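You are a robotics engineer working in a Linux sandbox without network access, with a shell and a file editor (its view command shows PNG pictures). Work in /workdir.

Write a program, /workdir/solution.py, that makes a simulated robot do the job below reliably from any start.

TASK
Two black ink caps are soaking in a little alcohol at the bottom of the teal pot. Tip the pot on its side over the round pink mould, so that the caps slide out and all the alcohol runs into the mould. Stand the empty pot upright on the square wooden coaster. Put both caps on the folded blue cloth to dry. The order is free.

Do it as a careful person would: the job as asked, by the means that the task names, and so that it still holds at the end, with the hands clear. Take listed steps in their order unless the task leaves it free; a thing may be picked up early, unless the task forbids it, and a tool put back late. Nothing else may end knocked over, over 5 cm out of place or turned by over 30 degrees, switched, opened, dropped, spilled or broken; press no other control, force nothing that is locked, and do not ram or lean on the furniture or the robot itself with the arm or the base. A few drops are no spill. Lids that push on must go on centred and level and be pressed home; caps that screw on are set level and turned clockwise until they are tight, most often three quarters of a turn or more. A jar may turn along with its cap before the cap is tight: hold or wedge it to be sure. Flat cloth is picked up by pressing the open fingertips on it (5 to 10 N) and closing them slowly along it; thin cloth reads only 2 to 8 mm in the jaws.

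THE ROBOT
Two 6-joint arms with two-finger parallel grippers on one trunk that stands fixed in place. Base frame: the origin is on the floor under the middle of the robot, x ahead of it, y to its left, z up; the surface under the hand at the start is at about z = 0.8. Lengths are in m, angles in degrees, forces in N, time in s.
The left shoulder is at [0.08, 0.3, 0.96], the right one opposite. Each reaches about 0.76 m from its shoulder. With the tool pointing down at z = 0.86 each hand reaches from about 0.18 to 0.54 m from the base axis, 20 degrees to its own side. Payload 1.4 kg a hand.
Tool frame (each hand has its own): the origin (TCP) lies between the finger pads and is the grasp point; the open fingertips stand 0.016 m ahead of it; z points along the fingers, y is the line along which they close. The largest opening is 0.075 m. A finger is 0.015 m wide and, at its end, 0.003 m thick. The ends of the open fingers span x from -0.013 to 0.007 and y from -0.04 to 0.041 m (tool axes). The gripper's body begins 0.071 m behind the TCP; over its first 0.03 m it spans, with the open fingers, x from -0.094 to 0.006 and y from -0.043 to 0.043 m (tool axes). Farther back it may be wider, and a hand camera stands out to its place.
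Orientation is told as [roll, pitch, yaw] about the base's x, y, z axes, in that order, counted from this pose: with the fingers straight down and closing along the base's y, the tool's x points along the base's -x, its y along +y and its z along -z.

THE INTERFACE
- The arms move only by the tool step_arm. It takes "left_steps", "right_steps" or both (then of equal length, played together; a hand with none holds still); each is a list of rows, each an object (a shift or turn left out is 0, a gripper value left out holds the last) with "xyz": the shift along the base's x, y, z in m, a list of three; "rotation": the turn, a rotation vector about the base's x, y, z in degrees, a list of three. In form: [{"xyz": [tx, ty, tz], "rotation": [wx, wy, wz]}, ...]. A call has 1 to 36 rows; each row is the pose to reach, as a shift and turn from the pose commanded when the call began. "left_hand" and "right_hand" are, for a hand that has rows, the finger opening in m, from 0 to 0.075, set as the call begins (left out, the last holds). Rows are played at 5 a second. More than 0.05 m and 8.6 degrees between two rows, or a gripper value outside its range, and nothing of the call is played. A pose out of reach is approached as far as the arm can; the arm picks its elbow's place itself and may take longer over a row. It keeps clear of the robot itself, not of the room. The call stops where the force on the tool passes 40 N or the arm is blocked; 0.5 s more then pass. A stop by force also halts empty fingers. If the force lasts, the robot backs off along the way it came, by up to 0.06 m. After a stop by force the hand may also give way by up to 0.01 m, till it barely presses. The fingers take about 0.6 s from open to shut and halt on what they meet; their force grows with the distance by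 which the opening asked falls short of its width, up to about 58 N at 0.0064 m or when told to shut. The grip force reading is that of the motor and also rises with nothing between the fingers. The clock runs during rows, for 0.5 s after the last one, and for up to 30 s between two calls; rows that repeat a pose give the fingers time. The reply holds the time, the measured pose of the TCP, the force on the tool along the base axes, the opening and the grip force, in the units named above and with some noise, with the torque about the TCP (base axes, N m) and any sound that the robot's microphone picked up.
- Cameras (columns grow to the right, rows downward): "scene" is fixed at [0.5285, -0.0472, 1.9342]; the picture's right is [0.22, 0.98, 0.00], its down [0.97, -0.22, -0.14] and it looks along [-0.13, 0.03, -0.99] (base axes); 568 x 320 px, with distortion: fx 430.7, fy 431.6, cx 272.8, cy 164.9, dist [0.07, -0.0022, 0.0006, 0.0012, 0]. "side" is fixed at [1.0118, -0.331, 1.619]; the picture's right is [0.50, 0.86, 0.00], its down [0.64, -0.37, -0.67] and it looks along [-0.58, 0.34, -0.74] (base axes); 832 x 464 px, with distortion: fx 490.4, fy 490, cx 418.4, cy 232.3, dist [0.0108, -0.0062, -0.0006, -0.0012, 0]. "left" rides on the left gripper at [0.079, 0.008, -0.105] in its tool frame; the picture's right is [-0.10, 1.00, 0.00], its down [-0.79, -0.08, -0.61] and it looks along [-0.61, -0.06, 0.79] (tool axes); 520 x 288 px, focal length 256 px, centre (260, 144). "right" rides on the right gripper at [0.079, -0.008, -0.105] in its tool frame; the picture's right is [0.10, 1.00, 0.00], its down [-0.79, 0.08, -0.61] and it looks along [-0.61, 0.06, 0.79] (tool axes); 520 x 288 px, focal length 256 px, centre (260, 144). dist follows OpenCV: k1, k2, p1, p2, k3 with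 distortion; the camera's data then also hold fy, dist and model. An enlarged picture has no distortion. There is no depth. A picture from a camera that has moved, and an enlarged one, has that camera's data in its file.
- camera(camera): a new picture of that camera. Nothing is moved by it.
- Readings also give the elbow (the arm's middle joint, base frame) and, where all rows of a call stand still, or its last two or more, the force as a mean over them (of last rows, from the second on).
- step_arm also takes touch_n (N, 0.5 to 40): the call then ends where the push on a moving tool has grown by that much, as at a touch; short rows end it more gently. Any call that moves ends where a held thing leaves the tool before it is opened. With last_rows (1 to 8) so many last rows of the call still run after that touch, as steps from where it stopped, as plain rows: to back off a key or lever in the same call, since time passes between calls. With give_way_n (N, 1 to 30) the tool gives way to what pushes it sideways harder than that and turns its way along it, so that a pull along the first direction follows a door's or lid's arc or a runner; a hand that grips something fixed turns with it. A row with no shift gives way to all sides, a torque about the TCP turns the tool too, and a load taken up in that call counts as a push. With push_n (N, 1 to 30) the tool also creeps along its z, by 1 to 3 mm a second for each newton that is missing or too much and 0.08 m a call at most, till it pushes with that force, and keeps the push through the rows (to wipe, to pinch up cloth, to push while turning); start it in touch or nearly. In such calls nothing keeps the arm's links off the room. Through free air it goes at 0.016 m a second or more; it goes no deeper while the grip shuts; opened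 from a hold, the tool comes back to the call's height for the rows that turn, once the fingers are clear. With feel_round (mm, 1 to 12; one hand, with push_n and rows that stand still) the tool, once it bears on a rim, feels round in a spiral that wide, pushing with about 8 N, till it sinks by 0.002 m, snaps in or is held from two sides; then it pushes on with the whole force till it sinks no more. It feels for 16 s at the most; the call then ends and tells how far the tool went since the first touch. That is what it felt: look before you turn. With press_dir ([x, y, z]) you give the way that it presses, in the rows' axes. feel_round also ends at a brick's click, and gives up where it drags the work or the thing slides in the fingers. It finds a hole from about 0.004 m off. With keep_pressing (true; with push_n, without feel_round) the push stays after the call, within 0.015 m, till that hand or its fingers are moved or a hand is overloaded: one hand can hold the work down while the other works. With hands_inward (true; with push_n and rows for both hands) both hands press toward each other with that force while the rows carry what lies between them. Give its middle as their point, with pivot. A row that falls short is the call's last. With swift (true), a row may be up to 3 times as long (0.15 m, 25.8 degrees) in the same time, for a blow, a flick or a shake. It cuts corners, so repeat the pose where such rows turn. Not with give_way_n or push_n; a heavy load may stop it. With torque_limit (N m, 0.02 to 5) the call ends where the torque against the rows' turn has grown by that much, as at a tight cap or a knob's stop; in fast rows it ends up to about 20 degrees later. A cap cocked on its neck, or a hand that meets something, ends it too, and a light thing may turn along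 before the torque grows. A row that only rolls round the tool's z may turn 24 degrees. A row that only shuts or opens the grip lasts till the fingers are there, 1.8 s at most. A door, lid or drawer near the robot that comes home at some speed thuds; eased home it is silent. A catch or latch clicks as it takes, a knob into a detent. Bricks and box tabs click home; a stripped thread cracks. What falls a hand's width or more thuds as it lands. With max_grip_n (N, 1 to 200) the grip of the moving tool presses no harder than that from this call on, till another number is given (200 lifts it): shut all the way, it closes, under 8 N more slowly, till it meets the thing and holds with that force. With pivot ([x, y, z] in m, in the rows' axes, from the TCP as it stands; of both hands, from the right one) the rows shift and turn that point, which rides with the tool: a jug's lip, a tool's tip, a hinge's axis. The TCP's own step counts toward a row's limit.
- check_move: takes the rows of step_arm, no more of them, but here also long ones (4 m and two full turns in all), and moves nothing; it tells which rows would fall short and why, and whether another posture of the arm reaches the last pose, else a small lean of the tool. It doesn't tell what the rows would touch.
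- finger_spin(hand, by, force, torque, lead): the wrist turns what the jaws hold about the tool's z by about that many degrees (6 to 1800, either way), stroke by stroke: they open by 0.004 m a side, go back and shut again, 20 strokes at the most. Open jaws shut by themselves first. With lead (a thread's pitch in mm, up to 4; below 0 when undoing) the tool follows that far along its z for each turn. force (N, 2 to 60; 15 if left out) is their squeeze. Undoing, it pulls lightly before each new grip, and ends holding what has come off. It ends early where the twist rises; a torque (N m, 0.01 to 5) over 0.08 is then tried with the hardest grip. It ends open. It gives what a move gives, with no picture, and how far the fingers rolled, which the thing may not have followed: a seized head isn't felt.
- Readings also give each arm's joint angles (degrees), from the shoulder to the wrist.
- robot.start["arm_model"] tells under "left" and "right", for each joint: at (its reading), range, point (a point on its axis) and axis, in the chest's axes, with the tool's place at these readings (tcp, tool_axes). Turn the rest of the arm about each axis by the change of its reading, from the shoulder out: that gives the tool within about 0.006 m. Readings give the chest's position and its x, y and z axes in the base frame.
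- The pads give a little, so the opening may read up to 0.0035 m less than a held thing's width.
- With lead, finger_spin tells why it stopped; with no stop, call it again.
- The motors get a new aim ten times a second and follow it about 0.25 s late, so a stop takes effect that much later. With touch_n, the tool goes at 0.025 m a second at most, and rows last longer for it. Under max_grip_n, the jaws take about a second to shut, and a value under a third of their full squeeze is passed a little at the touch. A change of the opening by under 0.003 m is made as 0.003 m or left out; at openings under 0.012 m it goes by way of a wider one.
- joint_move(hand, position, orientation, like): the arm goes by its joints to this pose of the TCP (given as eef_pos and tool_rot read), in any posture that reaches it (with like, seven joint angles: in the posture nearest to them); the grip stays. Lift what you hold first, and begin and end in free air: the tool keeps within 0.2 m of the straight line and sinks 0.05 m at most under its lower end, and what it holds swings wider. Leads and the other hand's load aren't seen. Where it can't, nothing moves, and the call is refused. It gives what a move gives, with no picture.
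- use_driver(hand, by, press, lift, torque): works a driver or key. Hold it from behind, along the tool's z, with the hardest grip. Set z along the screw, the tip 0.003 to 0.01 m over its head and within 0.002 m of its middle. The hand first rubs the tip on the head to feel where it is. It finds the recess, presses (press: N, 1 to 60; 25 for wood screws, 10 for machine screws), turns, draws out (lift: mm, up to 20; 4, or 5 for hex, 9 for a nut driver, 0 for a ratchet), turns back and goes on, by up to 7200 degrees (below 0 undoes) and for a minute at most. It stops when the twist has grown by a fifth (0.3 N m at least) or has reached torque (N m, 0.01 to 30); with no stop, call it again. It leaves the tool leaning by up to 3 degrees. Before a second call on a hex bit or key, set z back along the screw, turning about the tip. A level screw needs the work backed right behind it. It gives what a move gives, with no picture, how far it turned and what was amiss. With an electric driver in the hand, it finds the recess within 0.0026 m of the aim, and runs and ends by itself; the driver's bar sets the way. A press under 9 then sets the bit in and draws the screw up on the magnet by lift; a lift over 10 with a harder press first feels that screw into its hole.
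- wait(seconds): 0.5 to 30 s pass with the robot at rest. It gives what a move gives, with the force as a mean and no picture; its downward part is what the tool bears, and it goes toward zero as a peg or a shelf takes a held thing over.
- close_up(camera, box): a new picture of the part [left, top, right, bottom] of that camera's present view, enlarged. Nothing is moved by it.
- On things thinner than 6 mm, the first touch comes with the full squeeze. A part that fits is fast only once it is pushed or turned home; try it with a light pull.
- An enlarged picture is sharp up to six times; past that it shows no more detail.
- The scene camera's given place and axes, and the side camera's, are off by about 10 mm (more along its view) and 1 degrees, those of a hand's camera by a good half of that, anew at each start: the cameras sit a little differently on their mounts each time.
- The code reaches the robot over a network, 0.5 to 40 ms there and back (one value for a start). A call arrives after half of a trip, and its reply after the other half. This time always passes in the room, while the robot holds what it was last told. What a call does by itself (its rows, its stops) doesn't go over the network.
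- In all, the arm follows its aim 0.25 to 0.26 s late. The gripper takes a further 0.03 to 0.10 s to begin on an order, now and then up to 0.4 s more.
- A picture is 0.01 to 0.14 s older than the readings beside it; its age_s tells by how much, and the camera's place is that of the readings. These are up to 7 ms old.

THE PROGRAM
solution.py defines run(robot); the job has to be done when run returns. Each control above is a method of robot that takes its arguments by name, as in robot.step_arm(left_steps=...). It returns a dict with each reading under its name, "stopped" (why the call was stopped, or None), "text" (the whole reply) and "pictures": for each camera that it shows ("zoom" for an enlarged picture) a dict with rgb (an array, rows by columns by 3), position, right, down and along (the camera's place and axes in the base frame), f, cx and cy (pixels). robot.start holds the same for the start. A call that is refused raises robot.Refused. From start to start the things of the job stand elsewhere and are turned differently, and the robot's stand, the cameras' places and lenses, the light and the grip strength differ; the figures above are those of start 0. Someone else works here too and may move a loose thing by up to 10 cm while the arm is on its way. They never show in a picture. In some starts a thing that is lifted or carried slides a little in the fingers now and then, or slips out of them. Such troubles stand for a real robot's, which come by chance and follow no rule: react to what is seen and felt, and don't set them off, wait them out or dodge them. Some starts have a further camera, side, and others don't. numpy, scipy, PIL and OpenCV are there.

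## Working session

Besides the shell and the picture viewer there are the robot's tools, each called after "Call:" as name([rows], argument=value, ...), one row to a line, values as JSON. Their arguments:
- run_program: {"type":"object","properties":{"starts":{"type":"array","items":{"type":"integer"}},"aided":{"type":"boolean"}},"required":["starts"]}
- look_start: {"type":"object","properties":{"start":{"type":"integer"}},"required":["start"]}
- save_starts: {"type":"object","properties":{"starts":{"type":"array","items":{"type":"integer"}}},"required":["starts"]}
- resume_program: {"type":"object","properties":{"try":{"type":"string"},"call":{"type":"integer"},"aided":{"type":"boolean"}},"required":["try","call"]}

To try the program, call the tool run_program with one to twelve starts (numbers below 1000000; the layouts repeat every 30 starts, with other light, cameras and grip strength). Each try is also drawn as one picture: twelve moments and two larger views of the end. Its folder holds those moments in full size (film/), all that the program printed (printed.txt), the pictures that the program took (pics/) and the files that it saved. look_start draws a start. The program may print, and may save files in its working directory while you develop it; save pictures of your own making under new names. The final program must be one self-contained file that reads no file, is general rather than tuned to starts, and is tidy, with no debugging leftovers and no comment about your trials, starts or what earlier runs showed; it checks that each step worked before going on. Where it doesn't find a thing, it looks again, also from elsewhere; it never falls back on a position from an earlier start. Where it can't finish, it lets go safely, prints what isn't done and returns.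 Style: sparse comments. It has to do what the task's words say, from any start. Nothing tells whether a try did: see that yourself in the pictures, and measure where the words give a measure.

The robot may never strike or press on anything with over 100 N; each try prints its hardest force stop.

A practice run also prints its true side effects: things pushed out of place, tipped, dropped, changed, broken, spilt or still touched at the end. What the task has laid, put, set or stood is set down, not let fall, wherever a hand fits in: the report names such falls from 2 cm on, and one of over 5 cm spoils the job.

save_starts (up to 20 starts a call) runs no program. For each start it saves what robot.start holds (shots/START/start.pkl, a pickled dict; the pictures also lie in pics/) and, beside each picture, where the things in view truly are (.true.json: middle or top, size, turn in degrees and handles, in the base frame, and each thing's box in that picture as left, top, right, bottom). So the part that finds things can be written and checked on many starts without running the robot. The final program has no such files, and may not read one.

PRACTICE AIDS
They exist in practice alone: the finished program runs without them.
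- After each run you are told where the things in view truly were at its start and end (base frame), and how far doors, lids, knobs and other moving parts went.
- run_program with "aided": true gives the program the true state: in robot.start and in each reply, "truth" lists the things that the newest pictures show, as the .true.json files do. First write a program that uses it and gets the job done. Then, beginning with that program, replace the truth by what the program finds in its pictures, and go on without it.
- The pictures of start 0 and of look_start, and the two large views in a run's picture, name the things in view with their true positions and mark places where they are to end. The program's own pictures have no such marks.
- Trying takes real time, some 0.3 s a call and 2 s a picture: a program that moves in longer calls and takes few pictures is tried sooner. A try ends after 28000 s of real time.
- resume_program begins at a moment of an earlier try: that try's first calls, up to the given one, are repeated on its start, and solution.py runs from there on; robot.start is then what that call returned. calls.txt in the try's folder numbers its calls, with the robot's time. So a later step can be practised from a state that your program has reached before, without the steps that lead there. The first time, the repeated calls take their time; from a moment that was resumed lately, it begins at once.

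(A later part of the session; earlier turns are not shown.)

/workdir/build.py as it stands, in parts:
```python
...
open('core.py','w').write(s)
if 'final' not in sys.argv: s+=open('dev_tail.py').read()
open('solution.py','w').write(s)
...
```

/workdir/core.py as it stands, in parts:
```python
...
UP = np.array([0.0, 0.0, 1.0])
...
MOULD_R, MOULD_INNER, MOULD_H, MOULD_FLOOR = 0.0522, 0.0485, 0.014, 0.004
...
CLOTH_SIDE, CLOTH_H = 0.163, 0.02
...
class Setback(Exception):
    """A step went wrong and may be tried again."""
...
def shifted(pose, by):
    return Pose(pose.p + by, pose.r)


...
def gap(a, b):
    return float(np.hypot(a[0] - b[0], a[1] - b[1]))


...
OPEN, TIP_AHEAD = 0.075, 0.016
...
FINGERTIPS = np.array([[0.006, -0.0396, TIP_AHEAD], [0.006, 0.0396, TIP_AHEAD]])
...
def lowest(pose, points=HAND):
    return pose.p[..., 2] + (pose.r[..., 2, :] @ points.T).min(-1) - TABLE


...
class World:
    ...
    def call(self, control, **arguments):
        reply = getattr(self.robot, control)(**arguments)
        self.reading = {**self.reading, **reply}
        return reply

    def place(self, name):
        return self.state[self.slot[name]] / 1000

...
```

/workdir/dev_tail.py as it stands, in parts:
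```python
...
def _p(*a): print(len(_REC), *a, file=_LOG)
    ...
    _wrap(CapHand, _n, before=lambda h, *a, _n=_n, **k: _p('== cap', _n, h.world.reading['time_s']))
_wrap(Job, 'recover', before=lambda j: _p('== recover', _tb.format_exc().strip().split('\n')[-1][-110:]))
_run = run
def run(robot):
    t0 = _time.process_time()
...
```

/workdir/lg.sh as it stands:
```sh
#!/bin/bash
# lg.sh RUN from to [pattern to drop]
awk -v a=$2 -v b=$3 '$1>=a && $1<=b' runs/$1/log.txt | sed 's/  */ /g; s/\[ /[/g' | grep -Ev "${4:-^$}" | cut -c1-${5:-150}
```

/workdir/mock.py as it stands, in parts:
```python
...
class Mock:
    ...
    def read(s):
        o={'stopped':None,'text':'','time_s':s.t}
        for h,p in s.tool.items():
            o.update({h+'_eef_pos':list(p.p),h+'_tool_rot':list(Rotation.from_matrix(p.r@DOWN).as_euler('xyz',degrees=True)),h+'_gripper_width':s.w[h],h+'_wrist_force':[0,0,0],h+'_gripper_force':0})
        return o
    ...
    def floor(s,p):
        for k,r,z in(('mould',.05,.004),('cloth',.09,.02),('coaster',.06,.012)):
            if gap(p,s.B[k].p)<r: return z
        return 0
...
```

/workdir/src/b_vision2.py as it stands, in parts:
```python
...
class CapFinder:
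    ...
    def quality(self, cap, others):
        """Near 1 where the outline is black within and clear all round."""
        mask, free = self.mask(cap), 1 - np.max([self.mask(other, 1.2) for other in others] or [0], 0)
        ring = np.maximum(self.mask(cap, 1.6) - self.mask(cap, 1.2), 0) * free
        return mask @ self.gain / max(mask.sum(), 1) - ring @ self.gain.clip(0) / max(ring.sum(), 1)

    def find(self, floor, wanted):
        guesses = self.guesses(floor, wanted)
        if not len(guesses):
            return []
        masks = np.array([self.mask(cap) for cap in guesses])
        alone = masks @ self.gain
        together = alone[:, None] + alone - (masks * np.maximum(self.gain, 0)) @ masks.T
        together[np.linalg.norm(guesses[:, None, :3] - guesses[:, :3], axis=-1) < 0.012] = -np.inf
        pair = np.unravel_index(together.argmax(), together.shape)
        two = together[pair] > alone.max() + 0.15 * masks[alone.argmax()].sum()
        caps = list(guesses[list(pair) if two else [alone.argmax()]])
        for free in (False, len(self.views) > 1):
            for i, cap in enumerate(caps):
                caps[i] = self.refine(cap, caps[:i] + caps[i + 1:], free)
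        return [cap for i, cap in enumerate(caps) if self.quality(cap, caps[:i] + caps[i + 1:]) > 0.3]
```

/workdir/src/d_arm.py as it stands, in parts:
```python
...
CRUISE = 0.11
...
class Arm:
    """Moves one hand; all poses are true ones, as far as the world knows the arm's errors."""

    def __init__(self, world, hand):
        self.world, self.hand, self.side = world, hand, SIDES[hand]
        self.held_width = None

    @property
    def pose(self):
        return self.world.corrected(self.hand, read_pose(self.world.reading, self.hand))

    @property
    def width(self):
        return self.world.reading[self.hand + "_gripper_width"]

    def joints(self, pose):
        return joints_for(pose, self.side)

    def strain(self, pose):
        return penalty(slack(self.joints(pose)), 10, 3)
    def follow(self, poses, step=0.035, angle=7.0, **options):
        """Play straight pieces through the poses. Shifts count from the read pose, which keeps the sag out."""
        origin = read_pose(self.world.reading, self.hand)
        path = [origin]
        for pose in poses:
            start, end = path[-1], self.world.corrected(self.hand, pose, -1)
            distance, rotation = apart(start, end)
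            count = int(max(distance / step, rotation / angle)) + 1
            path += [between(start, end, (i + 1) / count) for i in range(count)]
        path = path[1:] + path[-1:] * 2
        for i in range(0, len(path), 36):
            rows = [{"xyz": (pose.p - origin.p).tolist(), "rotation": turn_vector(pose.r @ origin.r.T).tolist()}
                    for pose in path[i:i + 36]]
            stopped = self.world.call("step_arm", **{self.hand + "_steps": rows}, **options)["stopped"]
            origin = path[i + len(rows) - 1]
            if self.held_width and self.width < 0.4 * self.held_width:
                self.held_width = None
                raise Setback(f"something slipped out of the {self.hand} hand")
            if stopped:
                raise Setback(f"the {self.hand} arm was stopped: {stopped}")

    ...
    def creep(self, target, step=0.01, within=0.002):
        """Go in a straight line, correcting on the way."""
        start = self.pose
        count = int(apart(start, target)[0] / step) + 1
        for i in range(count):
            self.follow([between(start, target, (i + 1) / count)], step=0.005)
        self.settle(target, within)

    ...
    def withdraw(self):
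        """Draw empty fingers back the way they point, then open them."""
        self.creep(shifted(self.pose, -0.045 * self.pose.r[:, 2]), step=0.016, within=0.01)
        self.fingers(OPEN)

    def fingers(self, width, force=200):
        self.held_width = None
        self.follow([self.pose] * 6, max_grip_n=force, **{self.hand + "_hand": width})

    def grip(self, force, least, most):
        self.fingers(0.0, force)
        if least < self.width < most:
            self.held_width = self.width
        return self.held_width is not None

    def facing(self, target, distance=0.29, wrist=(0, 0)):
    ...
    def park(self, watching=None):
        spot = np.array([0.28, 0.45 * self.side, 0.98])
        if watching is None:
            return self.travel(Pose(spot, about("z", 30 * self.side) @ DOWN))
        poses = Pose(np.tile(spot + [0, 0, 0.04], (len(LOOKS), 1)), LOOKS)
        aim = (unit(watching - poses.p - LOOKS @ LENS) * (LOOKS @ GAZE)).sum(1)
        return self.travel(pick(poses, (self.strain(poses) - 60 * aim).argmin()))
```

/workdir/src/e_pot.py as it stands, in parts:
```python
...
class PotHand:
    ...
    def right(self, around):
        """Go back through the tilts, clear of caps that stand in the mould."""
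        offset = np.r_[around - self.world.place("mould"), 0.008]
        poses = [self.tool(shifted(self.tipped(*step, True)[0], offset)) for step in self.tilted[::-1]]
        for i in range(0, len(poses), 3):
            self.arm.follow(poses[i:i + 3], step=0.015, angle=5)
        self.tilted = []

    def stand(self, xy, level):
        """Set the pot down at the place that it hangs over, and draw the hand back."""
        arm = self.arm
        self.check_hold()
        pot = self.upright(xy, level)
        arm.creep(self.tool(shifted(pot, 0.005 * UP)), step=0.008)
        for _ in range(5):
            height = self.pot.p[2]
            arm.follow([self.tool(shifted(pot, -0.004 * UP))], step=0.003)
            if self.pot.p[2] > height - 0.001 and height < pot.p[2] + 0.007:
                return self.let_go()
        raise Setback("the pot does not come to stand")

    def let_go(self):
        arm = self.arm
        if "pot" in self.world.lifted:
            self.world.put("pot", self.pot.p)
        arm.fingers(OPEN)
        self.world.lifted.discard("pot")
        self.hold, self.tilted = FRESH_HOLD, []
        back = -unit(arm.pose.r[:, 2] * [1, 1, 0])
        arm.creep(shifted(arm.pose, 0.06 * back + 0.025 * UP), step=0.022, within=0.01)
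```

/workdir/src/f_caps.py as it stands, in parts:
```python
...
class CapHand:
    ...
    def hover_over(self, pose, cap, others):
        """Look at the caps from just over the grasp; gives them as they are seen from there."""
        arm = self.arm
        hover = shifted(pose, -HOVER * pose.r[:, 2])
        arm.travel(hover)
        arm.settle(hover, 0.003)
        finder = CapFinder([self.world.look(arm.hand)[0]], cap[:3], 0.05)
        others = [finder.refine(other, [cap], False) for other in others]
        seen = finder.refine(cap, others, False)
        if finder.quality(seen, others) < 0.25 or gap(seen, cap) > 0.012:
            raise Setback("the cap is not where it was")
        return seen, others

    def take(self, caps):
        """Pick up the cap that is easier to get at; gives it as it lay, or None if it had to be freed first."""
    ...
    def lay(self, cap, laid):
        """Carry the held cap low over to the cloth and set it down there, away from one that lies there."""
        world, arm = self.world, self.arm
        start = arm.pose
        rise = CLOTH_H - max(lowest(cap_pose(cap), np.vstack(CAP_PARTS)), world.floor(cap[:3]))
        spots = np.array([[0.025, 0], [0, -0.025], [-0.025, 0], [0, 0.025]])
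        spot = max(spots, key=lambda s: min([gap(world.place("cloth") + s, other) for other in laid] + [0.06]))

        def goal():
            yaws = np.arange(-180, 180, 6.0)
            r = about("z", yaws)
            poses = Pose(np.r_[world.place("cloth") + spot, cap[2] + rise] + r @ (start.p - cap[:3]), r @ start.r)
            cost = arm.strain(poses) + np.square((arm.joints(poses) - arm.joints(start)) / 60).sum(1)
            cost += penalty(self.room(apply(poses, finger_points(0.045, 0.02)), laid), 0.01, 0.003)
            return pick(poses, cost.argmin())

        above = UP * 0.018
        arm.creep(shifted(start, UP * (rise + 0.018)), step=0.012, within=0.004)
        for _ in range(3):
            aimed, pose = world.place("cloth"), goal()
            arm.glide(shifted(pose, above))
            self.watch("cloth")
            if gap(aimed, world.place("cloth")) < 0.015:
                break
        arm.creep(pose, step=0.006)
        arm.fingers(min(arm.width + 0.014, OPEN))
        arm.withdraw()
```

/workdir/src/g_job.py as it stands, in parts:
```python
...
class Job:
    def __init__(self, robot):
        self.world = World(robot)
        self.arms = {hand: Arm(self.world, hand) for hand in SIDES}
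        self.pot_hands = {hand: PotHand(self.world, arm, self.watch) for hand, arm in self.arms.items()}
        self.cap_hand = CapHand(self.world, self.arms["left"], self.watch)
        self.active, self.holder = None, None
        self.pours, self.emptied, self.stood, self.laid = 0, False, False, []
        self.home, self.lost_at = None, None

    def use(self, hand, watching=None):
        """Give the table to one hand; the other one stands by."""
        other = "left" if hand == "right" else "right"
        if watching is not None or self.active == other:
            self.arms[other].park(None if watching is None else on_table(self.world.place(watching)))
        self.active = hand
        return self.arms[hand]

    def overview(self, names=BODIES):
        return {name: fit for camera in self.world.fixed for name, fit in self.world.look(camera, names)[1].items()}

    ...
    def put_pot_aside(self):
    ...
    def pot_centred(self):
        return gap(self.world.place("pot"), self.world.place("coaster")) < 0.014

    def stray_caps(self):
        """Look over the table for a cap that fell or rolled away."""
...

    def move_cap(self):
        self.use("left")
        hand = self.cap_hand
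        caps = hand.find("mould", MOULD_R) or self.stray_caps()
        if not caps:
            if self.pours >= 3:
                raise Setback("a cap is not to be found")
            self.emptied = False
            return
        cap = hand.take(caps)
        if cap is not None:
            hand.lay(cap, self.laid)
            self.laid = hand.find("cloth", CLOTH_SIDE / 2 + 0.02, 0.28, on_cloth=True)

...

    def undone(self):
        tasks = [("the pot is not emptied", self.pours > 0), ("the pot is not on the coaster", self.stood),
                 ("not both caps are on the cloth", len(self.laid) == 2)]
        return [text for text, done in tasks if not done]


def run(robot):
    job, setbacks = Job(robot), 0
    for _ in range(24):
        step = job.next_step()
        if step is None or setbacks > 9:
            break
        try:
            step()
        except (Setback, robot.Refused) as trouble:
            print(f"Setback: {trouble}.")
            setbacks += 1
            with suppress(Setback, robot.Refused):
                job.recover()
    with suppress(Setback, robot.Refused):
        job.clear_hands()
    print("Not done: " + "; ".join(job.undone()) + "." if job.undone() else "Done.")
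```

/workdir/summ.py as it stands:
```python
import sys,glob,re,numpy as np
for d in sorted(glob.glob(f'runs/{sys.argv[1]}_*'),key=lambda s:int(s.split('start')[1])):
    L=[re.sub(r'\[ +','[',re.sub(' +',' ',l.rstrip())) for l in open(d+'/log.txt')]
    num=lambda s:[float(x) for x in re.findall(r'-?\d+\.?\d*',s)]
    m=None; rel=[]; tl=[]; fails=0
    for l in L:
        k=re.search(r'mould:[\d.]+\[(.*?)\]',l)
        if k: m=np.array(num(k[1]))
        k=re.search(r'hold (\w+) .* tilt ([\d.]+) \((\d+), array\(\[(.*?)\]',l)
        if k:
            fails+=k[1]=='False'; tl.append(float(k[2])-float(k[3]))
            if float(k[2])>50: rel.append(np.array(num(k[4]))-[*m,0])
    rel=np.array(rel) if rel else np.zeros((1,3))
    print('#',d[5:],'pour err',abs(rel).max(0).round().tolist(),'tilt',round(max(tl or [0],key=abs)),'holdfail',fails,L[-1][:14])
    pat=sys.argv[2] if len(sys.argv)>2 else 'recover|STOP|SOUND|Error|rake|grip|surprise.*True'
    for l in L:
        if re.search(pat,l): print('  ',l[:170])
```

```bash
cd /workdir && python3 - <<'E'
s=open('src/b_vision2.py').read()
s=s.replace("caps[i + 1:]) > 0.3]","caps[i + 1:]) > 0.5]")
open('src/b_vision2.py','w').write(s)
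s=open('src/f_caps.py').read()
s=s.replace("finder.quality(seen, others) < 0.25","finder.quality(seen, others) < 0.35")
s=s.replace('''        arm.fingers(min(arm.width + 0.014, OPEN))
        arm.withdraw()
''','''        self.let_go()

    def let_go(self):
        arm = self.arm
        if arm.holding:
            height = lowest(arm.pose, FINGERTIPS) - self.world.floor(arm.pose.p)
            if height > 0.022:
                arm.creep(shifted(arm.pose, (0.018 - height) * UP))
            arm.fingers(min(arm.width + 0.014, OPEN))
        arm.withdraw()
''')
open('src/f_caps.py','w').write(s)
s=open('src/d_arm.py').read()
s=s.replace('''    def joints(self, pose):''','''    @property
    def holding(self):
        return self.held_width is not None and self.width > 0.4 * self.held_width

    def joints(self, pose):''')
s=s.replace("if self.held_width and self.width < 0.4 * self.held_width:","if self.held_width and not self.holding:")
s=s.replace("        return self.held_width is not None\n","        return self.holding\n")
open('src/d_arm.py','w').write(s)
s=open('src/g_job.py').read()
a=s.index('    def move_cap(');b=s.index('    def undone(')
s=s[:a]+'''    def count_laid(self):
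        self.laid = self.cap_hand.find("cloth", CLOTH_SIDE / 2 + 0.02, 0.28, on_cloth=True)

    def move_cap(self):
        self.use("left")
        hand = self.cap_hand
        caps = hand.find("mould", MOULD_R)
        if not caps:
            self.count_laid()
            if len(self.laid) == 2:
                return
            caps = self.stray_caps()
        if caps:
            cap = hand.take(caps)
            if cap is not None:
                hand.lay(cap, self.laid)
                self.count_laid()
        elif self.pours < 3:
            self.emptied = False
        else:
            raise Setback("a cap is not to be found")

    def check_all(self):
        """With the hands clear, see that pot and cloth are still as they were left."""
        cloth = self.world.place("cloth")
        self.clear_hands()
        self.overview()
        self.stood = self.pot_centred()
        if gap(cloth, self.world.place("cloth")) > 0.02:
            self.use("left")
            self.count_laid()
        else:
            self.checked = self.stood

    def recover(self):
        """After a setback: keep hold of the pot, and get any other hand out of the way."""
        if self.active is None:
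            return
        arm, hand = self.arms[self.active], self.pot_hands[self.active]
        self.world.call("wait", seconds=1)
        if self.holder and arm.holding:
            return hand.right(self.world.place("mould"))
        self.holder, self.lost_at = None, arm.pose.p[:2]
        low = lowest(arm.pose) < CRUISE / 2
        if not arm.holding:
            arm.held_width = None
        if "pot" in self.world.lifted or (low and arm.pose.r[2, 2] > -0.55):
            hand.let_go()
        elif low:
            self.cap_hand.let_go()
        arm.fingers(OPEN)
        arm.park()
        self.overview()

    def next_step(self):
        if self.home is None:
            return self.prepare
        if not self.emptied:
            return self.empty_pot
        if not self.stood:
            return self.stand_pot
        if len(self.laid) < 2:
            return self.move_cap
        return None if self.checked else self.check_all

    def clear_hands(self):
        if self.holder:
            self.put_pot_aside()
        for arm in self.arms.values():
            arm.park()
        self.active = None

'''+s[b:]
s=s.replace("self.pours, self.emptied, self.stood, self.laid = 0, False, False, []","self.pours, self.laid = 0, []\n        self.emptied = self.stood = self.checked = False")
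a=s.index('def run(robot)')
s=s[:a]+'''def run(robot):
    job, setbacks, troubled = Job(robot), 0, False
    for _ in range(40):
        step = job.recover if troubled else job.next_step()
        if step is None or (setbacks > 9 and not troubled):
            break
        try:
            step()
            troubled = False
        except (Setback, robot.Refused) as trouble:
            print(f"Setback: {trouble}.")
            setbacks, troubled = setbacks + 1, True
    if not job.checked:
        with suppress(Setback, robot.Refused):
            job.clear_hands()
    print("Not done: " + "; ".join(job.undone()) + "." if job.undone() else "Done.")
'''
open('src/g_job.py','w').write(s)
s=open('dev_tail.py').read()
s=s.replace("_p('== recover', _tb.format_exc().strip().split('\\n')[-1][-110:])","_p('== recover')")
s=s.replace("_run = run\n","_print = print\ndef print(*a, **k):\n    _print(*a, **k)\n    if not k: _print(len(_REC), 'PRINT', *a, file=_LOG)\n_run = run\n")
open('dev_tail.py','w').write(s)
E
sed -i "s/'recover|STOP/'PRINT S|PRINT N|STOP/; s/|grip|/|grip False|/" summ.py; python3 build.py; python3 mock.py 2
```

```text
1425 lines
  mock: pot left -4 mm up, from coaster 0
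  mock: cap1 left 9 mm up on level 0.02
  mock: cap0 left 9 mm up on level 0.02
Done.
calls 130 time 228
```

Call:
run_program(starts=[4,5,6,7,8,9,10,11], aided=true)

```text
start 4: the program ran to its end; ended at 500 s after 288 calls; force stops 0; side effects: none; picture: runs/011_start4/film.png
truly, at the start (base frame, m): tool pot middle [0.43, -0.05, 0.837], turned -90.0 degrees; coaster mould middle [0.385, 0.065, 0.807], turned -16.0 degrees; wooden coaster middle [0.382, -0.251, 0.806], turned -168.0 degrees; ink bottle cap middle [0.43, -0.063, 0.821], turned -90.0 degrees; folded cleaning cloth middle [0.354, 0.322, 0.81], turned -49.0 degrees; ink bottle cap middle [0.565, -0.346, 0.873], turned -86.0 degrees; white ink bottle middle [0.565, -0.346, 0.843], turned -86.0 degrees; mixing cup middle [0.565, 0.37, 0.833], turned -94.0 degrees; ink bottle cap middle [0.561, -0.401, 0.873], turned -71.0 degrees; teal ink bottle middle [0.561, -0.401, 0.843], turned -71.0 degrees; ink bottle cap middle [0.561, -0.458, 0.873], turned -70.0 degrees; blue ink bottle middle [0.561, -0.458, 0.843], turned -70.0 degrees; mixing cup middle [0.575, 0.455, 0.833], turned -108.0 degrees; red ink bottle middle [0.647, -0.373, 0.843], turned -89.0 degrees; ink bottle cap middle [0.563, -0.519, 0.873], turned -89.0 degrees; ink bottle cap middle [0.646, -0.429, 0.873], turned -69.0 degrees
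truly, at the end (base frame, m): tool pot middle [0.386, -0.25, 0.849], turned -96.0 degrees; coaster mould middle [0.373, 0.066, 0.807], turned -18.0 degrees; wooden coaster middle [0.382, -0.251, 0.806], turned -168.0 degrees; ink bottle cap middle [0.387, 0.319, 0.829], turned -56.0 degrees; folded cleaning cloth middle [0.354, 0.322, 0.81], turned -49.0 degrees; ink bottle cap middle [0.334, 0.323, 0.829], turned -84.0 degrees; ink bottle cap middle [0.561, -0.458, 0.873], turned -70.0 degrees; ink bottle cap middle [0.561, -0.401, 0.873], turned -71.0 degrees; ink bottle cap middle [0.563, -0.519, 0.873], turned -89.0 degrees; blue ink bottle middle [0.561, -0.458, 0.843], turned -70.0 degrees; ink bottle cap middle [0.565, -0.346, 0.873], turned -86.0 degrees; teal ink bottle middle [0.561, -0.401, 0.843], turned -71.0 degrees; ink bottle cap middle [0.562, -0.576, 0.873], turned -106.0 degrees; purple ink bottle middle [0.563, -0.519, 0.843], turned -89.0 degrees; white ink bottle middle [0.565, -0.346, 0.843], turned -86.0 degrees; mixing cup middle [0.575, 0.455, 0.833], turned -108.0 degrees
truly, parts that move: drive socket turns from 0 (shut) to 360 (open) degrees: 0 at the start, 0 to 0 on the way, 0 at the end; turner switch turns from -12 (shut) to 12 (open) degrees: -12 at the start, -12 to -12 on the way, -12 at the end
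Setback: something slipped out of the left hand.
Setback: something slipped out of the left hand.
Done.

start 5: the program ran to its end; ended at 396 s after 239 calls; force stops 0; side effects: none; picture: runs/011_start5/film.png
truly, at the start (base frame, m): tool pot middle [0.48, -0.1, 0.837], turned -90.0 degrees; coaster mould middle [0.48, 0.012, 0.807], turned 105.0 degrees; wooden coaster middle [0.415, -0.238, 0.806], turned -13.0 degrees; ink bottle cap middle [0.48, -0.113, 0.821], turned -90.0 degrees; folded cleaning cloth middle [0.381, 0.33, 0.81], turned 95.0 degrees; ink bottle cap middle [0.48, -0.087, 0.821], turned -90.0 degrees; mixing cup middle [0.615, 0.32, 0.833], turned -94.0 degrees; ink bottle cap middle [0.615, -0.396, 0.873], turned -86.0 degrees; white ink bottle middle [0.615, -0.396, 0.843], turned -86.0 degrees; mixing cup middle [0.625, 0.405, 0.833], turned -108.0 degrees; ink bottle cap middle [0.611, -0.451, 0.873], turned -71.0 degrees; teal ink bottle middle [0.611, -0.451, 0.843], turned -71.0 degrees; ink bottle cap middle [0.611, -0.508, 0.873], turned -70.0 degrees; blue ink bottle middle [0.611, -0.508, 0.843], turned -70.0 degrees; red ink bottle middle [0.697, -0.423, 0.843], turned -89.0 degrees; ink bottle cap middle [0.613, -0.569, 0.873], turned -89.0 degrees
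truly, at the end (base frame, m): tool pot middle [0.418, -0.239, 0.849], turned -74.0 degrees; coaster mould middle [0.481, 0.013, 0.807], turned 104.0 degrees; wooden coaster middle [0.415, -0.238, 0.806], turned -13.0 degrees; ink bottle cap middle [0.352, 0.335, 0.829], turned -94.0 degrees; folded cleaning cloth middle [0.381, 0.33, 0.81], turned 95.0 degrees; ink bottle cap middle [0.399, 0.33, 0.829], turned 107.0 degrees; ink bottle cap middle [0.611, -0.451, 0.873], turned -71.0 degrees; ink bottle cap middle [0.611, -0.508, 0.873], turned -70.0 degrees; ink bottle cap middle [0.615, -0.396, 0.873], turned -86.0 degrees; teal ink bottle middle [0.611, -0.451, 0.843], turned -71.0 degrees; blue ink bottle middle [0.611, -0.508, 0.843], turned -70.0 degrees; white ink bottle middle [0.615, -0.396, 0.843], turned -86.0 degrees; ink bottle cap middle [0.613, -0.569, 0.873], turned -89.0 degrees; purple ink bottle middle [0.613, -0.569, 0.843], turned -89.0 degrees; mixing cup middle [0.625, 0.405, 0.833], turned -108.0 degrees; ink bottle cap middle [0.612, -0.626, 0.873], turned -106.0 degrees
truly, parts that move: drive socket turns from 0 (shut) to 360 (open) degrees: 0 at the start, 0 to 0 on the way, 0 at the end; turner switch turns from -12 (shut) to 12 (open) degrees: -12 at the start, -12 to -12 on the way, -12 at the end
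Done.

start 6: the program ran to its end; ended at 395 s after 232 calls; force stops 0; side effects: none; picture: runs/011_start6/film.png
truly, at the start (base frame, m): tool pot middle [0.48, -0.1, 0.837], turned -90.0 degrees; coaster mould middle [0.463, 0.071, 0.807], turned -155.0 degrees; wooden coaster middle [0.432, -0.258, 0.806], turned 20.0 degrees; ink bottle cap middle [0.48, -0.113, 0.821], turned -90.0 degrees; folded cleaning cloth middle [0.409, 0.272, 0.81], turned 179.0 degrees; ink bottle cap middle [0.48, -0.087, 0.821], turned -90.0 degrees; mixing cup middle [0.615, 0.32, 0.833], turned -94.0 degrees; ink bottle cap middle [0.615, -0.396, 0.873], turned -86.0 degrees; white ink bottle middle [0.615, -0.396, 0.843], turned -86.0 degrees; mixing cup middle [0.625, 0.405, 0.833], turned -108.0 degrees; ink bottle cap middle [0.611, -0.451, 0.873], turned -71.0 degrees; teal ink bottle middle [0.611, -0.451, 0.843], turned -71.0 degrees; ink bottle cap middle [0.611, -0.508, 0.873], turned -70.0 degrees; blue ink bottle middle [0.611, -0.508, 0.843], turned -70.0 degrees; red ink bottle middle [0.697, -0.423, 0.843], turned -89.0 degrees; ink bottle cap middle [0.613, -0.569, 0.873], turned -89.0 degrees
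truly, at the end (base frame, m): tool pot middle [0.435, -0.255, 0.849], turned -116.0 degrees; coaster mould middle [0.463, 0.071, 0.807], turned -155.0 degrees; wooden coaster middle [0.432, -0.258, 0.806], turned 20.0 degrees; ink bottle cap middle [0.384, 0.27, 0.829], turned -83.0 degrees; folded cleaning cloth middle [0.409, 0.272, 0.81], turned 179.0 degrees; ink bottle cap middle [0.434, 0.264, 0.829], turned -175.0 degrees; ink bottle cap middle [0.611, -0.451, 0.873], turned -71.0 degrees; ink bottle cap middle [0.611, -0.508, 0.873], turned -70.0 degrees; ink bottle cap middle [0.615, -0.396, 0.873], turned -86.0 degrees; teal ink bottle middle [0.611, -0.451, 0.843], turned -71.0 degrees; blue ink bottle middle [0.611, -0.508, 0.843], turned -70.0 degrees; white ink bottle middle [0.615, -0.396, 0.843], turned -86.0 degrees; ink bottle cap middle [0.613, -0.569, 0.873], turned -89.0 degrees; purple ink bottle middle [0.613, -0.569, 0.843], turned -89.0 degrees; mixing cup middle [0.625, 0.405, 0.833], turned -108.0 degrees; ink bottle cap middle [0.612, -0.626, 0.873], turned -106.0 degrees
truly, parts that move: drive socket turns from 0 (shut) to 360 (open) degrees: 0 at the start, 0 to 0 on the way, 0 at the end; turner switch turns from -12 (shut) to 12 (open) degrees: -12 at the start, -12 to -12 on the way, -12 at the end
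Done.

start 7: the program ran to its end; ended at 380 s after 237 calls; force stops 0; side effects: none; picture: runs/011_start7/film.png
truly, at the start (base frame, m): tool pot middle [0.53, -0.05, 0.837], turned -90.0 degrees; coaster mould middle [0.517, 0.076, 0.807], turned 117.0 degrees; wooden coaster middle [0.53, -0.189, 0.806], turned 72.0 degrees; folded cleaning cloth middle [0.459, 0.399, 0.81], turned -13.0 degrees; ink bottle cap middle [0.53, -0.037, 0.821], turned -90.0 degrees; ink bottle cap middle [0.665, -0.346, 0.873], turned -86.0 degrees; white ink bottle middle [0.665, -0.346, 0.843], turned -86.0 degrees; mixing cup middle [0.665, 0.37, 0.833], turned -94.0 degrees; ink bottle cap middle [0.661, -0.401, 0.873], turned -71.0 degrees; teal ink bottle middle [0.661, -0.401, 0.843], turned -71.0 degrees; ink bottle cap middle [0.661, -0.458, 0.873], turned -70.0 degrees; blue ink bottle middle [0.661, -0.458, 0.843], turned -70.0 degrees; mixing cup middle [0.675, 0.455, 0.833], turned -108.0 degrees; ink bottle cap middle [0.663, -0.519, 0.873], turned -89.0 degrees; purple ink bottle middle [0.663, -0.519, 0.843], turned -89.0 degrees; red ink bottle middle [0.747, -0.373, 0.843], turned -89.0 degrees
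truly, at the end (base frame, m): tool pot middle [0.533, -0.185, 0.849], turned -105.0 degrees; coaster mould middle [0.516, 0.076, 0.807], turned 119.0 degrees; wooden coaster middle [0.53, -0.189, 0.806], turned 72.0 degrees; ink bottle cap middle [0.506, 0.409, 0.829], turned -62.0 degrees; folded cleaning cloth middle [0.463, 0.4, 0.81], turned -11.0 degrees; ink bottle cap middle [0.445, 0.4, 0.829], turned -97.0 degrees; ink bottle cap middle [0.661, -0.458, 0.873], turned -70.0 degrees; ink bottle cap middle [0.661, -0.401, 0.873], turned -71.0 degrees; mixing cup middle [0.665, 0.37, 0.833], turned -94.0 degrees; ink bottle cap middle [0.663, -0.519, 0.873], turned -89.0 degrees; mixing cup middle [0.675, 0.455, 0.833], turned -108.0 degrees; blue ink bottle middle [0.661, -0.458, 0.843], turned -70.0 degrees; teal ink bottle middle [0.661, -0.401, 0.843], turned -71.0 degrees; ink bottle cap middle [0.665, -0.346, 0.873], turned -86.0 degrees; ink bottle cap middle [0.662, -0.576, 0.873], turned -106.0 degrees; purple ink bottle middle [0.663, -0.519, 0.843], turned -89.0 degrees
truly, parts that move: drive socket turns from 0 (shut) to 360 (open) degrees: 0 at the start, 0 to 0 on the way, 0 at the end; turner switch turns from -12 (shut) to 12 (open) degrees: -12 at the start, -12 to -12 on the way, -12 at the end
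Done.

start 8: the program ran to its end; ended at 456 s after 286 calls; force stops 0; side effects: none; picture: runs/011_start8/film.png
truly, at the start (base frame, m): tool pot middle [0.53, -0.05, 0.837], turned -90.0 degrees; coaster mould middle [0.439, 0.124, 0.807], turned 11.0 degrees; wooden coaster middle [0.515, -0.288, 0.806], turned 54.0 degrees; folded cleaning cloth middle [0.48, 0.376, 0.81], turned 113.0 degrees; ink bottle cap middle [0.665, -0.346, 0.873], turned -86.0 degrees; white ink bottle middle [0.665, -0.346, 0.843], turned -86.0 degrees; ink bottle cap middle [0.661, -0.401, 0.873], turned -71.0 degrees; mixing cup middle [0.665, 0.37, 0.833], turned -94.0 degrees; teal ink bottle middle [0.661, -0.401, 0.843], turned -71.0 degrees; ink bottle cap middle [0.661, -0.458, 0.873], turned -70.0 degrees; blue ink bottle middle [0.661, -0.458, 0.843], turned -70.0 degrees; mixing cup middle [0.675, 0.455, 0.833], turned -108.0 degrees; ink bottle cap middle [0.663, -0.519, 0.873], turned -89.0 degrees; purple ink bottle middle [0.663, -0.519, 0.843], turned -89.0 degrees; red ink bottle middle [0.747, -0.373, 0.843], turned -89.0 degrees; ink bottle cap middle [0.746, -0.429, 0.873], turned -69.0 degrees
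truly, at the end (base frame, m): tool pot middle [0.521, -0.287, 0.849], turned -127.0 degrees; coaster mould middle [0.436, 0.124, 0.807], turned 11.0 degrees; wooden coaster middle [0.515, -0.288, 0.806], turned 54.0 degrees; ink bottle cap middle [0.503, 0.375, 0.829], turned 114.0 degrees; folded cleaning cloth middle [0.48, 0.376, 0.81], turned 113.0 degrees; ink bottle cap middle [0.447, 0.373, 0.829], turned 84.0 degrees; ink bottle cap middle [0.661, -0.458, 0.873], turned -70.0 degrees; ink bottle cap middle [0.661, -0.401, 0.873], turned -71.0 degrees; ink bottle cap middle [0.663, -0.519, 0.873], turned -89.0 degrees; blue ink bottle middle [0.661, -0.458, 0.843], turned -70.0 degrees; teal ink bottle middle [0.661, -0.401, 0.843], turned -71.0 degrees; ink bottle cap middle [0.665, -0.346, 0.873], turned -86.0 degrees; ink bottle cap middle [0.662, -0.576, 0.873], turned -106.0 degrees; purple ink bottle middle [0.663, -0.519, 0.843], turned -89.0 degrees; white ink bottle middle [0.665, -0.346, 0.843], turned -86.0 degrees; pink ink bottle middle [0.662, -0.576, 0.843], turned -106.0 degrees
truly, parts that move: drive socket turns from 0 (shut) to 360 (open) degrees: 0 at the start, 0 to 0 on the way, 0 at the end; turner switch turns from -12 (shut) to 12 (open) degrees: -12 at the start, -12 to -12 on the way, -12 at the end
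Done.

start 9: the program ran to its end; ended at 380 s after 218 calls; force stops 0; side effects: none; picture: runs/011_start9/film.png
truly, at the start (base frame, m): tool pot middle [0.53, -0.1, 0.837], turned -90.0 degrees; coaster mould middle [0.453, 0.027, 0.807], turned 163.0 degrees; wooden coaster middle [0.456, -0.22, 0.806], turned 153.0 degrees; ink bottle cap middle [0.53, -0.113, 0.821], turned -90.0 degrees; folded cleaning cloth middle [0.45, 0.259, 0.81], turned 103.0 degrees; ink bottle cap middle [0.53, -0.087, 0.821], turned -90.0 degrees; mixing cup middle [0.665, 0.32, 0.833], turned -94.0 degrees; ink bottle cap middle [0.665, -0.396, 0.873], turned -86.0 degrees; white ink bottle middle [0.665, -0.396, 0.843], turned -86.0 degrees; mixing cup middle [0.675, 0.405, 0.833], turned -108.0 degrees; ink bottle cap middle [0.661, -0.451, 0.873], turned -71.0 degrees; teal ink bottle middle [0.661, -0.451, 0.843], turned -71.0 degrees; ink bottle cap middle [0.661, -0.508, 0.873], turned -70.0 degrees; blue ink bottle middle [0.661, -0.508, 0.843], turned -70.0 degrees; red ink bottle middle [0.747, -0.423, 0.843], turned -89.0 degrees; ink bottle cap middle [0.663, -0.569, 0.873], turned -89.0 degrees
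truly, at the end (base frame, m): tool pot middle [0.456, -0.219, 0.849], turned -110.0 degrees; coaster mould middle [0.453, 0.028, 0.807], turned 163.0 degrees; wooden coaster middle [0.456, -0.22, 0.806], turned 153.0 degrees; ink bottle cap middle [0.473, 0.26, 0.829], turned -96.0 degrees; folded cleaning cloth middle [0.45, 0.259, 0.81], turned 103.0 degrees; ink bottle cap middle [0.423, 0.261, 0.829], turned -48.0 degrees; ink bottle cap middle [0.661, -0.451, 0.873], turned -71.0 degrees; ink bottle cap middle [0.661, -0.508, 0.873], turned -70.0 degrees; ink bottle cap middle [0.665, -0.396, 0.873], turned -86.0 degrees; teal ink bottle middle [0.661, -0.451, 0.843], turned -71.0 degrees; mixing cup middle [0.675, 0.405, 0.833], turned -108.0 degrees; blue ink bottle middle [0.661, -0.508, 0.843], turned -70.0 degrees; ink bottle cap middle [0.663, -0.569, 0.873], turned -89.0 degrees; white ink bottle middle [0.665, -0.396, 0.843], turned -86.0 degrees; mixing cup middle [0.665, 0.32, 0.833], turned -94.0 degrees; sponge middle [0.67, 0.56, 0.816]
truly, parts that move: drive socket turns from 0 (shut) to 360 (open) degrees: 0 at the start, 0 to 0 on the way, 0 at the end; turner switch turns from -12 (shut) to 12 (open) degrees: -12 at the start, -12 to -12 on the way, -12 at the end
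Done.

start 10: the program ran to its end; ended at 880 s after 444 calls; force stops 0; side effects: none; picture: runs/011_start10/film.png
truly, at the start (base frame, m): tool pot middle [0.43, -0.1, 0.837], turned -90.0 degrees; coaster mould middle [0.414, 0.043, 0.807], turned -176.0 degrees; wooden coaster middle [0.436, -0.278, 0.806], turned -41.0 degrees; ink bottle cap middle [0.43, -0.113, 0.821], turned -90.0 degrees; folded cleaning cloth middle [0.406, 0.297, 0.81], turned -159.0 degrees; ink bottle cap middle [0.43, -0.087, 0.821], turned -90.0 degrees; mixing cup middle [0.565, 0.32, 0.833], turned -94.0 degrees; ink bottle cap middle [0.565, -0.396, 0.873], turned -86.0 degrees; white ink bottle middle [0.565, -0.396, 0.843], turned -86.0 degrees; mixing cup middle [0.575, 0.405, 0.833], turned -108.0 degrees; ink bottle cap middle [0.561, -0.451, 0.873], turned -71.0 degrees; teal ink bottle middle [0.561, -0.451, 0.843], turned -71.0 degrees; ink bottle cap middle [0.561, -0.508, 0.873], turned -70.0 degrees; blue ink bottle middle [0.561, -0.508, 0.843], turned -70.0 degrees; red ink bottle middle [0.647, -0.423, 0.843], turned -89.0 degrees; ink bottle cap middle [0.646, -0.479, 0.873], turned -69.0 degrees
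truly, at the end (base frame, m): tool pot middle [0.434, -0.282, 0.849], turned -75.0 degrees; coaster mould middle [0.413, 0.043, 0.807], turned -176.0 degrees; wooden coaster middle [0.436, -0.278, 0.806], turned -41.0 degrees; ink bottle cap middle [0.382, 0.302, 0.829], turned -28.0 degrees; folded cleaning cloth middle [0.409, 0.303, 0.81], turned -156.0 degrees; ink bottle cap middle [0.438, 0.292, 0.829], turned 71.0 degrees; ink bottle cap middle [0.561, -0.451, 0.873], turned -71.0 degrees; ink bottle cap middle [0.561, -0.508, 0.873], turned -70.0 degrees; mixing cup middle [0.575, 0.405, 0.833], turned -108.0 degrees; ink bottle cap middle [0.565, -0.396, 0.873], turned -86.0 degrees; teal ink bottle middle [0.561, -0.451, 0.843], turned -71.0 degrees; blue ink bottle middle [0.561, -0.508, 0.843], turned -70.0 degrees; ink bottle cap middle [0.563, -0.569, 0.873], turned -89.0 degrees; white ink bottle middle [0.565, -0.396, 0.843], turned -86.0 degrees; sponge middle [0.57, 0.56, 0.816]; purple ink bottle middle [0.563, -0.569, 0.843], turned -89.0 degrees
truly, parts that move: drive socket turns from 0 (shut) to 360 (open) degrees: 0 at the start, 0 to 0 on the way, 0 at the end; turner switch turns from -12 (shut) to 12 (open) degrees: -12 at the start, -12 to -12 on the way, -12 at the end
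Setback: the left arm was stopped: stopped in row 4 (left hand): the held thing left the tool; the commanded pose is now the measured one.
Setback: the left arm was stopped: stopped in row 4 (left hand): the arm was blocked (hand on something outside); the commanded pose is now the measured one.
Setback: the left arm was stopped: stopped in row 4 (left hand): the arm was blocked (hand on something outside); the commanded pose is now the measured one.
Setback: the left arm was stopped: stopped in row 3 (left hand): the arm was blocked (hand on something outside); the commanded pose is now the measured one.
Setback: the fingers missed the cap.
Done.

start 11: the program ran to its end; ended at 424 s after 250 calls; force stops 0; side effects: none; picture: runs/011_start11/film.png
truly, at the start (base frame, m): tool pot middle [0.48, -0.05, 0.837], turned -90.0 degrees; coaster mould middle [0.41, 0.111, 0.807], turned 32.0 degrees; wooden coaster middle [0.417, -0.174, 0.806], turned -110.0 degrees; ink bottle cap middle [0.48, -0.063, 0.821], turned -90.0 degrees; folded cleaning cloth middle [0.426, 0.317, 0.81], turned -168.0 degrees; ink bottle cap middle [0.48, -0.037, 0.821], turned -90.0 degrees; ink bottle cap middle [0.615, -0.346, 0.873], turned -86.0 degrees; white ink bottle middle [0.615, -0.346, 0.843], turned -86.0 degrees; ink bottle cap middle [0.611, -0.401, 0.873], turned -71.0 degrees; mixing cup middle [0.615, 0.37, 0.833], turned -94.0 degrees; teal ink bottle middle [0.611, -0.401, 0.843], turned -71.0 degrees; ink bottle cap middle [0.611, -0.458, 0.873], turned -70.0 degrees; blue ink bottle middle [0.611, -0.458, 0.843], turned -70.0 degrees; mixing cup middle [0.625, 0.455, 0.833], turned -108.0 degrees; ink bottle cap middle [0.613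, -0.519, 0.873], turned -89.0 degrees; purple ink bottle middle [0.613, -0.519, 0.843], turned -89.0 degrees
truly, at the end (base frame, m): tool pot middle [0.419, -0.169, 0.849], turned -117.0 degrees; coaster mould middle [0.41, 0.112, 0.807], turned 32.0 degrees; wooden coaster middle [0.417, -0.174, 0.806], turned -110.0 degrees; ink bottle cap middle [0.448, 0.317, 0.829], turned 100.0 degrees; folded cleaning cloth middle [0.426, 0.317, 0.81], turned -168.0 degrees; ink bottle cap middle [0.4, 0.314, 0.829], turned -158.0 degrees; ink bottle cap middle [0.611, -0.458, 0.873], turned -70.0 degrees; ink bottle cap middle [0.611, -0.401, 0.873], turned -71.0 degrees; ink bottle cap middle [0.613, -0.519, 0.873], turned -89.0 degrees; blue ink bottle middle [0.611, -0.458, 0.843], turned -70.0 degrees; ink bottle cap middle [0.615, -0.346, 0.873], turned -86.0 degrees; teal ink bottle middle [0.611, -0.401, 0.843], turned -71.0 degrees; ink bottle cap middle [0.612, -0.576, 0.873], turned -106.0 degrees; purple ink bottle middle [0.613, -0.519, 0.843], turned -89.0 degrees; mixing cup middle [0.615, 0.37, 0.833], turned -94.0 degrees; mixing cup middle [0.625, 0.455, 0.833], turned -108.0 degrees
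truly, parts that move: drive socket turns from 0 (shut) to 360 (open) degrees: 0 at the start, 0 to 0 on the way, 0 at the end; turner switch turns from -12 (shut) to 12 (open) degrees: -12 at the start, -12 to -12 on the way, -12 at the end
Setback: the fingers missed the cap.
Setback: the left arm was stopped: stopped in row 4 (left hand): the held thing left the tool; the commanded pose is now the measured one.
Done.
```

```bash
cd /workdir && python3 summ.py 011
```

```text
# 011_start4 pour err [4.0, 4.0, 5.0] tilt 4 holdfail 0 288 cpu 63.503
   153 STOPPED stopped in row 6 (left hand): the held thing left the tool; the commanded pose is now the measured one
   153 PRINT Setback: something slipped out of the left hand.
   185 STOPPED stopped in row 3 (left hand): the held thing left the tool; the commanded pose is now the measured one
   185 PRINT Setback: something slipped out of the left hand.
   271 surprise cloth 0 True 0.35 [-26.5 -12.4 -39.4 -5.1 -0.8]
# 011_start5 pour err [3.0, 3.0, 1.0] tilt -3 holdfail 0 239 cpu 43.888
# 011_start6 pour err [4.0, 4.0, 3.0] tilt 3 holdfail 0 232 cpu 50.266
# 011_start7 pour err [2.0, 2.0, 3.0] tilt -2 holdfail 0 237 cpu 41.357
# 011_start8 pour err [2.0, 5.0, 2.0] tilt -3 holdfail 0 286 cpu 64.952
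# 011_start9 pour err [5.0, 4.0, 3.0] tilt 3 holdfail 0 218 cpu 49.960
# 011_start10 pour err [4.0, 3.0, 3.0] tilt -2 holdfail 0 444 cpu 124.50
   21 surprise cloth 1 True 0.54 [30.8 20.6 -15.8 -1.3 -7.1]
   162 surprise cloth 0 True 0.69 [29.6 32.2 -29.3 -0.6 2.9]
   163 STOPPED stopped in row 4 (left hand): the held thing left the tool; the commanded pose is now the measured one
   163 PRINT Setback: the left arm was stopped: stopped in row 4 (left hand): the held thing left the tool; the commanded pose is now the measured one.
   247 STOPPED stopped in row 4 (left hand): the arm was blocked (hand on something outside); the commanded pose is now the measured one
   247 PRINT Setback: the left arm was stopped: stopped in row 4 (left hand): the arm was blocked (hand on something outside); the commanded pose is now the measured one.
   287 STOPPED stopped in row 4 (left hand): the arm was blocked (hand on something outside); the commanded pose is now the measured one
   287 PRINT Setback: the left arm was stopped: stopped in row 4 (left hand): the arm was blocked (hand on something outside); the commanded pose is now the measured one.
   331 STOPPED stopped in row 3 (left hand): the arm was blocked (hand on something outside); the commanded pose is now the measured one
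   331 PRINT Setback: the left arm was stopped: stopped in row 3 (left hand): the arm was blocked (hand on something outside); the commanded pose is now the measured one.
   374 grip False 0.8 0.1
   374 PRINT Setback: the fingers missed the cap.
# 011_start11 pour err [5.0, 5.0, 8.0] tilt 2 holdfail 0 250 cpu 49.535
   152 grip False 21.4 9.1
   152 PRINT Setback: the fingers missed the cap.
   154 STOPPED stopped in row 4 (left hand): the held thing left the tool; the commanded pose is now the measured one
   154 PRINT Setback: the left arm was stopped: stopped in row 4 (left hand): the held thing left the tool; the commanded pose is now the measured one.
```

```bash
cd /workdir && ./lg.sh 011_start4 130 190 'look|quality|mv l (1[0-9]|[7-9]) ' 150 | sed 's/mv l//; s/ q \[[^]]*\]//' | awk '$1<154 || $1>168' | grep -Ev '^(139|14[0-3]|17[2-6]|18[6-9]|190) '
```

```text
130 caps mould ['[396, 49, 814, 116, 103] true 105 d [0.5 -2. 0.6]', '[363, 56, 814, 88, 105] true 105 d [-0. -1.5 0.6]'] of [[0.396, 0.051, 0.813], [
130 == cap take 196.7
130 pick cost 0.9 room 5.4 w 0.0214 [-38. 42. 82. 48. -3. 22.] zrow [-0.14, 0.0, -0.99]
130 pick cost 3.6 room 7.2 w 0.011 [-43. 39. 90. 53. 1. 47.] zrow [0.02, 0.0, -1.0]
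132  1 [394.5 49.9 873.6] err [-0.8 0. 0.3] 0.2 w 75.1 F [-0.7, 0.3, 1.3]
133 hover [397, 48, 814, 116, 103] true 105 d [1. -3. 0.6]
133 pick cost 1.2 room 5.2 w 0.0214 [-38. 42. 81. 49. -3. 19.] zrow [-0.14, 0.0, -0.99]
134  6 [395.1 51.5 870.9] err [0.1 0.5 -1.7] 0.2 w 35.1 F [-2.2, 1.6, 0.9]
135  1 [396.3 49. 864.4] err [0.5 -0.6 1.3] 0.4 w 35.1 F [-0.3, 0.8, 0.6]
136  1 [396.1 47.5 854.3] err [-0.4 -0.1 -1. ] 0.1 w 35.1 F [0.0, -0.2, 1.9]
137  1 [395.5 46.6 846.2] err [-1.8 1. -1.4] 0.9 w 35.1 F [-3.1, 3.1, -1.2]
138  1 [397.6 44.7 845.9] err [0.4 -0.9 -1.7] 0.3 w 35.1 F [2.5, -0.8, -0.1]
144  1 [398.7 43.7 832.8] err [1.1 -0.9 0.7] 0.5 w 35.1 F [0.6, -0.9, 1.2]
145  1 [398.2 44.1 827.7] err [-0.1 0.4 -0.3] 0.3 w 35.1 F [-1.0, 0.9, 1.1]
146  1 [398.1 43.9 822.7] err [-0.9 1.1 -1.1] 0.5 w 35.1 F [-2.4, 0.5, 0.0]
147  1 [398. 43.7 822.3] err [-1. 0.9 -1.5] 0.4 w 35.1 F [-3.7, 3.2, -0.1]
148  1 [399.6 42.3 822.5] err [0.5 -0.6 -1.3] 0.1 w 35.1 F [-1.5, 0.5, -0.3]
149  1 [399.5 42.2 822.5] err [0.4 -0.7 -1.3] 0.1 w 35.1 F [-0.9, 1.7, -1.0]
150  1 [397.8 43.6 822.9] err [-1.2 0.8 -0.9] 0.4 w 35.1 F [-2.2, 1.9, -0.8]
151  6 [397.9 43.7 823. ] err [0.1 0.1 0.1] 0.0 w 21.6 F [-2.8, 1.3, 0.7]
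151 grip True 21.6 9.6
151 == cap lay 231.0
152  1 [396.7 45.5 828.2] err [-1.2 1.8 -6.1] 0.9 w 21.6 F [1.5, -1.8, -1.5]
153 STOPPED stopped in row 6 (left hand): the held thing left the tool; the commanded pose is now the measured one
153 PRINT Setback: something slipped out of the left hand.
153 == recover
169 hover [362, 55, 814, 86, 105] true 105 d [0.3 -1.5 0.6]
169 pick cost 3.9 room 5.9 w 0.011 [-43. 38. 91. 52. 1. 51.] zrow [0.02, 0.0, -1.0]
170  6 [361.6 67.8 868.7] err [-0.5 0.3 -2.1] 0.2 w 24.0 F [0.9, -0.3, 1.2]
171  1 [363.3 66.3 862.6] err [1.2 -0.7 1. ] 0.6 w 24.0 F [-1.2, 0.8, 0.9]
177  1 [362.8 65.7 827.9] err [-0.2 -0.1 0. ] 0.2 w 24.0 F [-0.2, 0.4, 1.0]
178  1 [363.7 64.9 825.1] err [0.6 -1.1 1.9] 0.4 w 24.0 F [-0.8, -0.8, 1.8]
179  1 [363.5 66.5 821.9] err [0.4 0.6 -1.3] 0.3 w 24.0 F [-2.0, 1.2, 0.7]
180  1 [363.1 66.2 821.8] err [0. 0.3 -1.4] 0.4 w 24.0 F [-0.7, 1.0, 0.5]
181  1 [362.4 66.7 822.3] err [-0.7 0.8 -0.9] 0.5 w 24.0 F [-0.6, 1.0, 0.2]
182  1 [362.5 66.8 822.3] err [-0.5 0.9 -0.9] 0.4 w 24.0 F [-0.4, 0.4, -0.3]
183  6 [361.7 66.8 823. ] err [-0.8 0. 0.7] 0.4 w 16.5 F [2.1, -2.0, -0.3]
183 grip True 16.5 10.7
183 == cap lay 295.1
184  1 [359.5 69.1 825.2] err [-2.2 2.3 -9. ] 0.8 w 16.5 F [0.2, 0.1, -2.9]
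185 STOPPED stopped in row 3 (left hand): the held thing left the tool; the commanded pose is now the measured one
185 PRINT Setback: something slipped out of the left hand.
185 == recover
```

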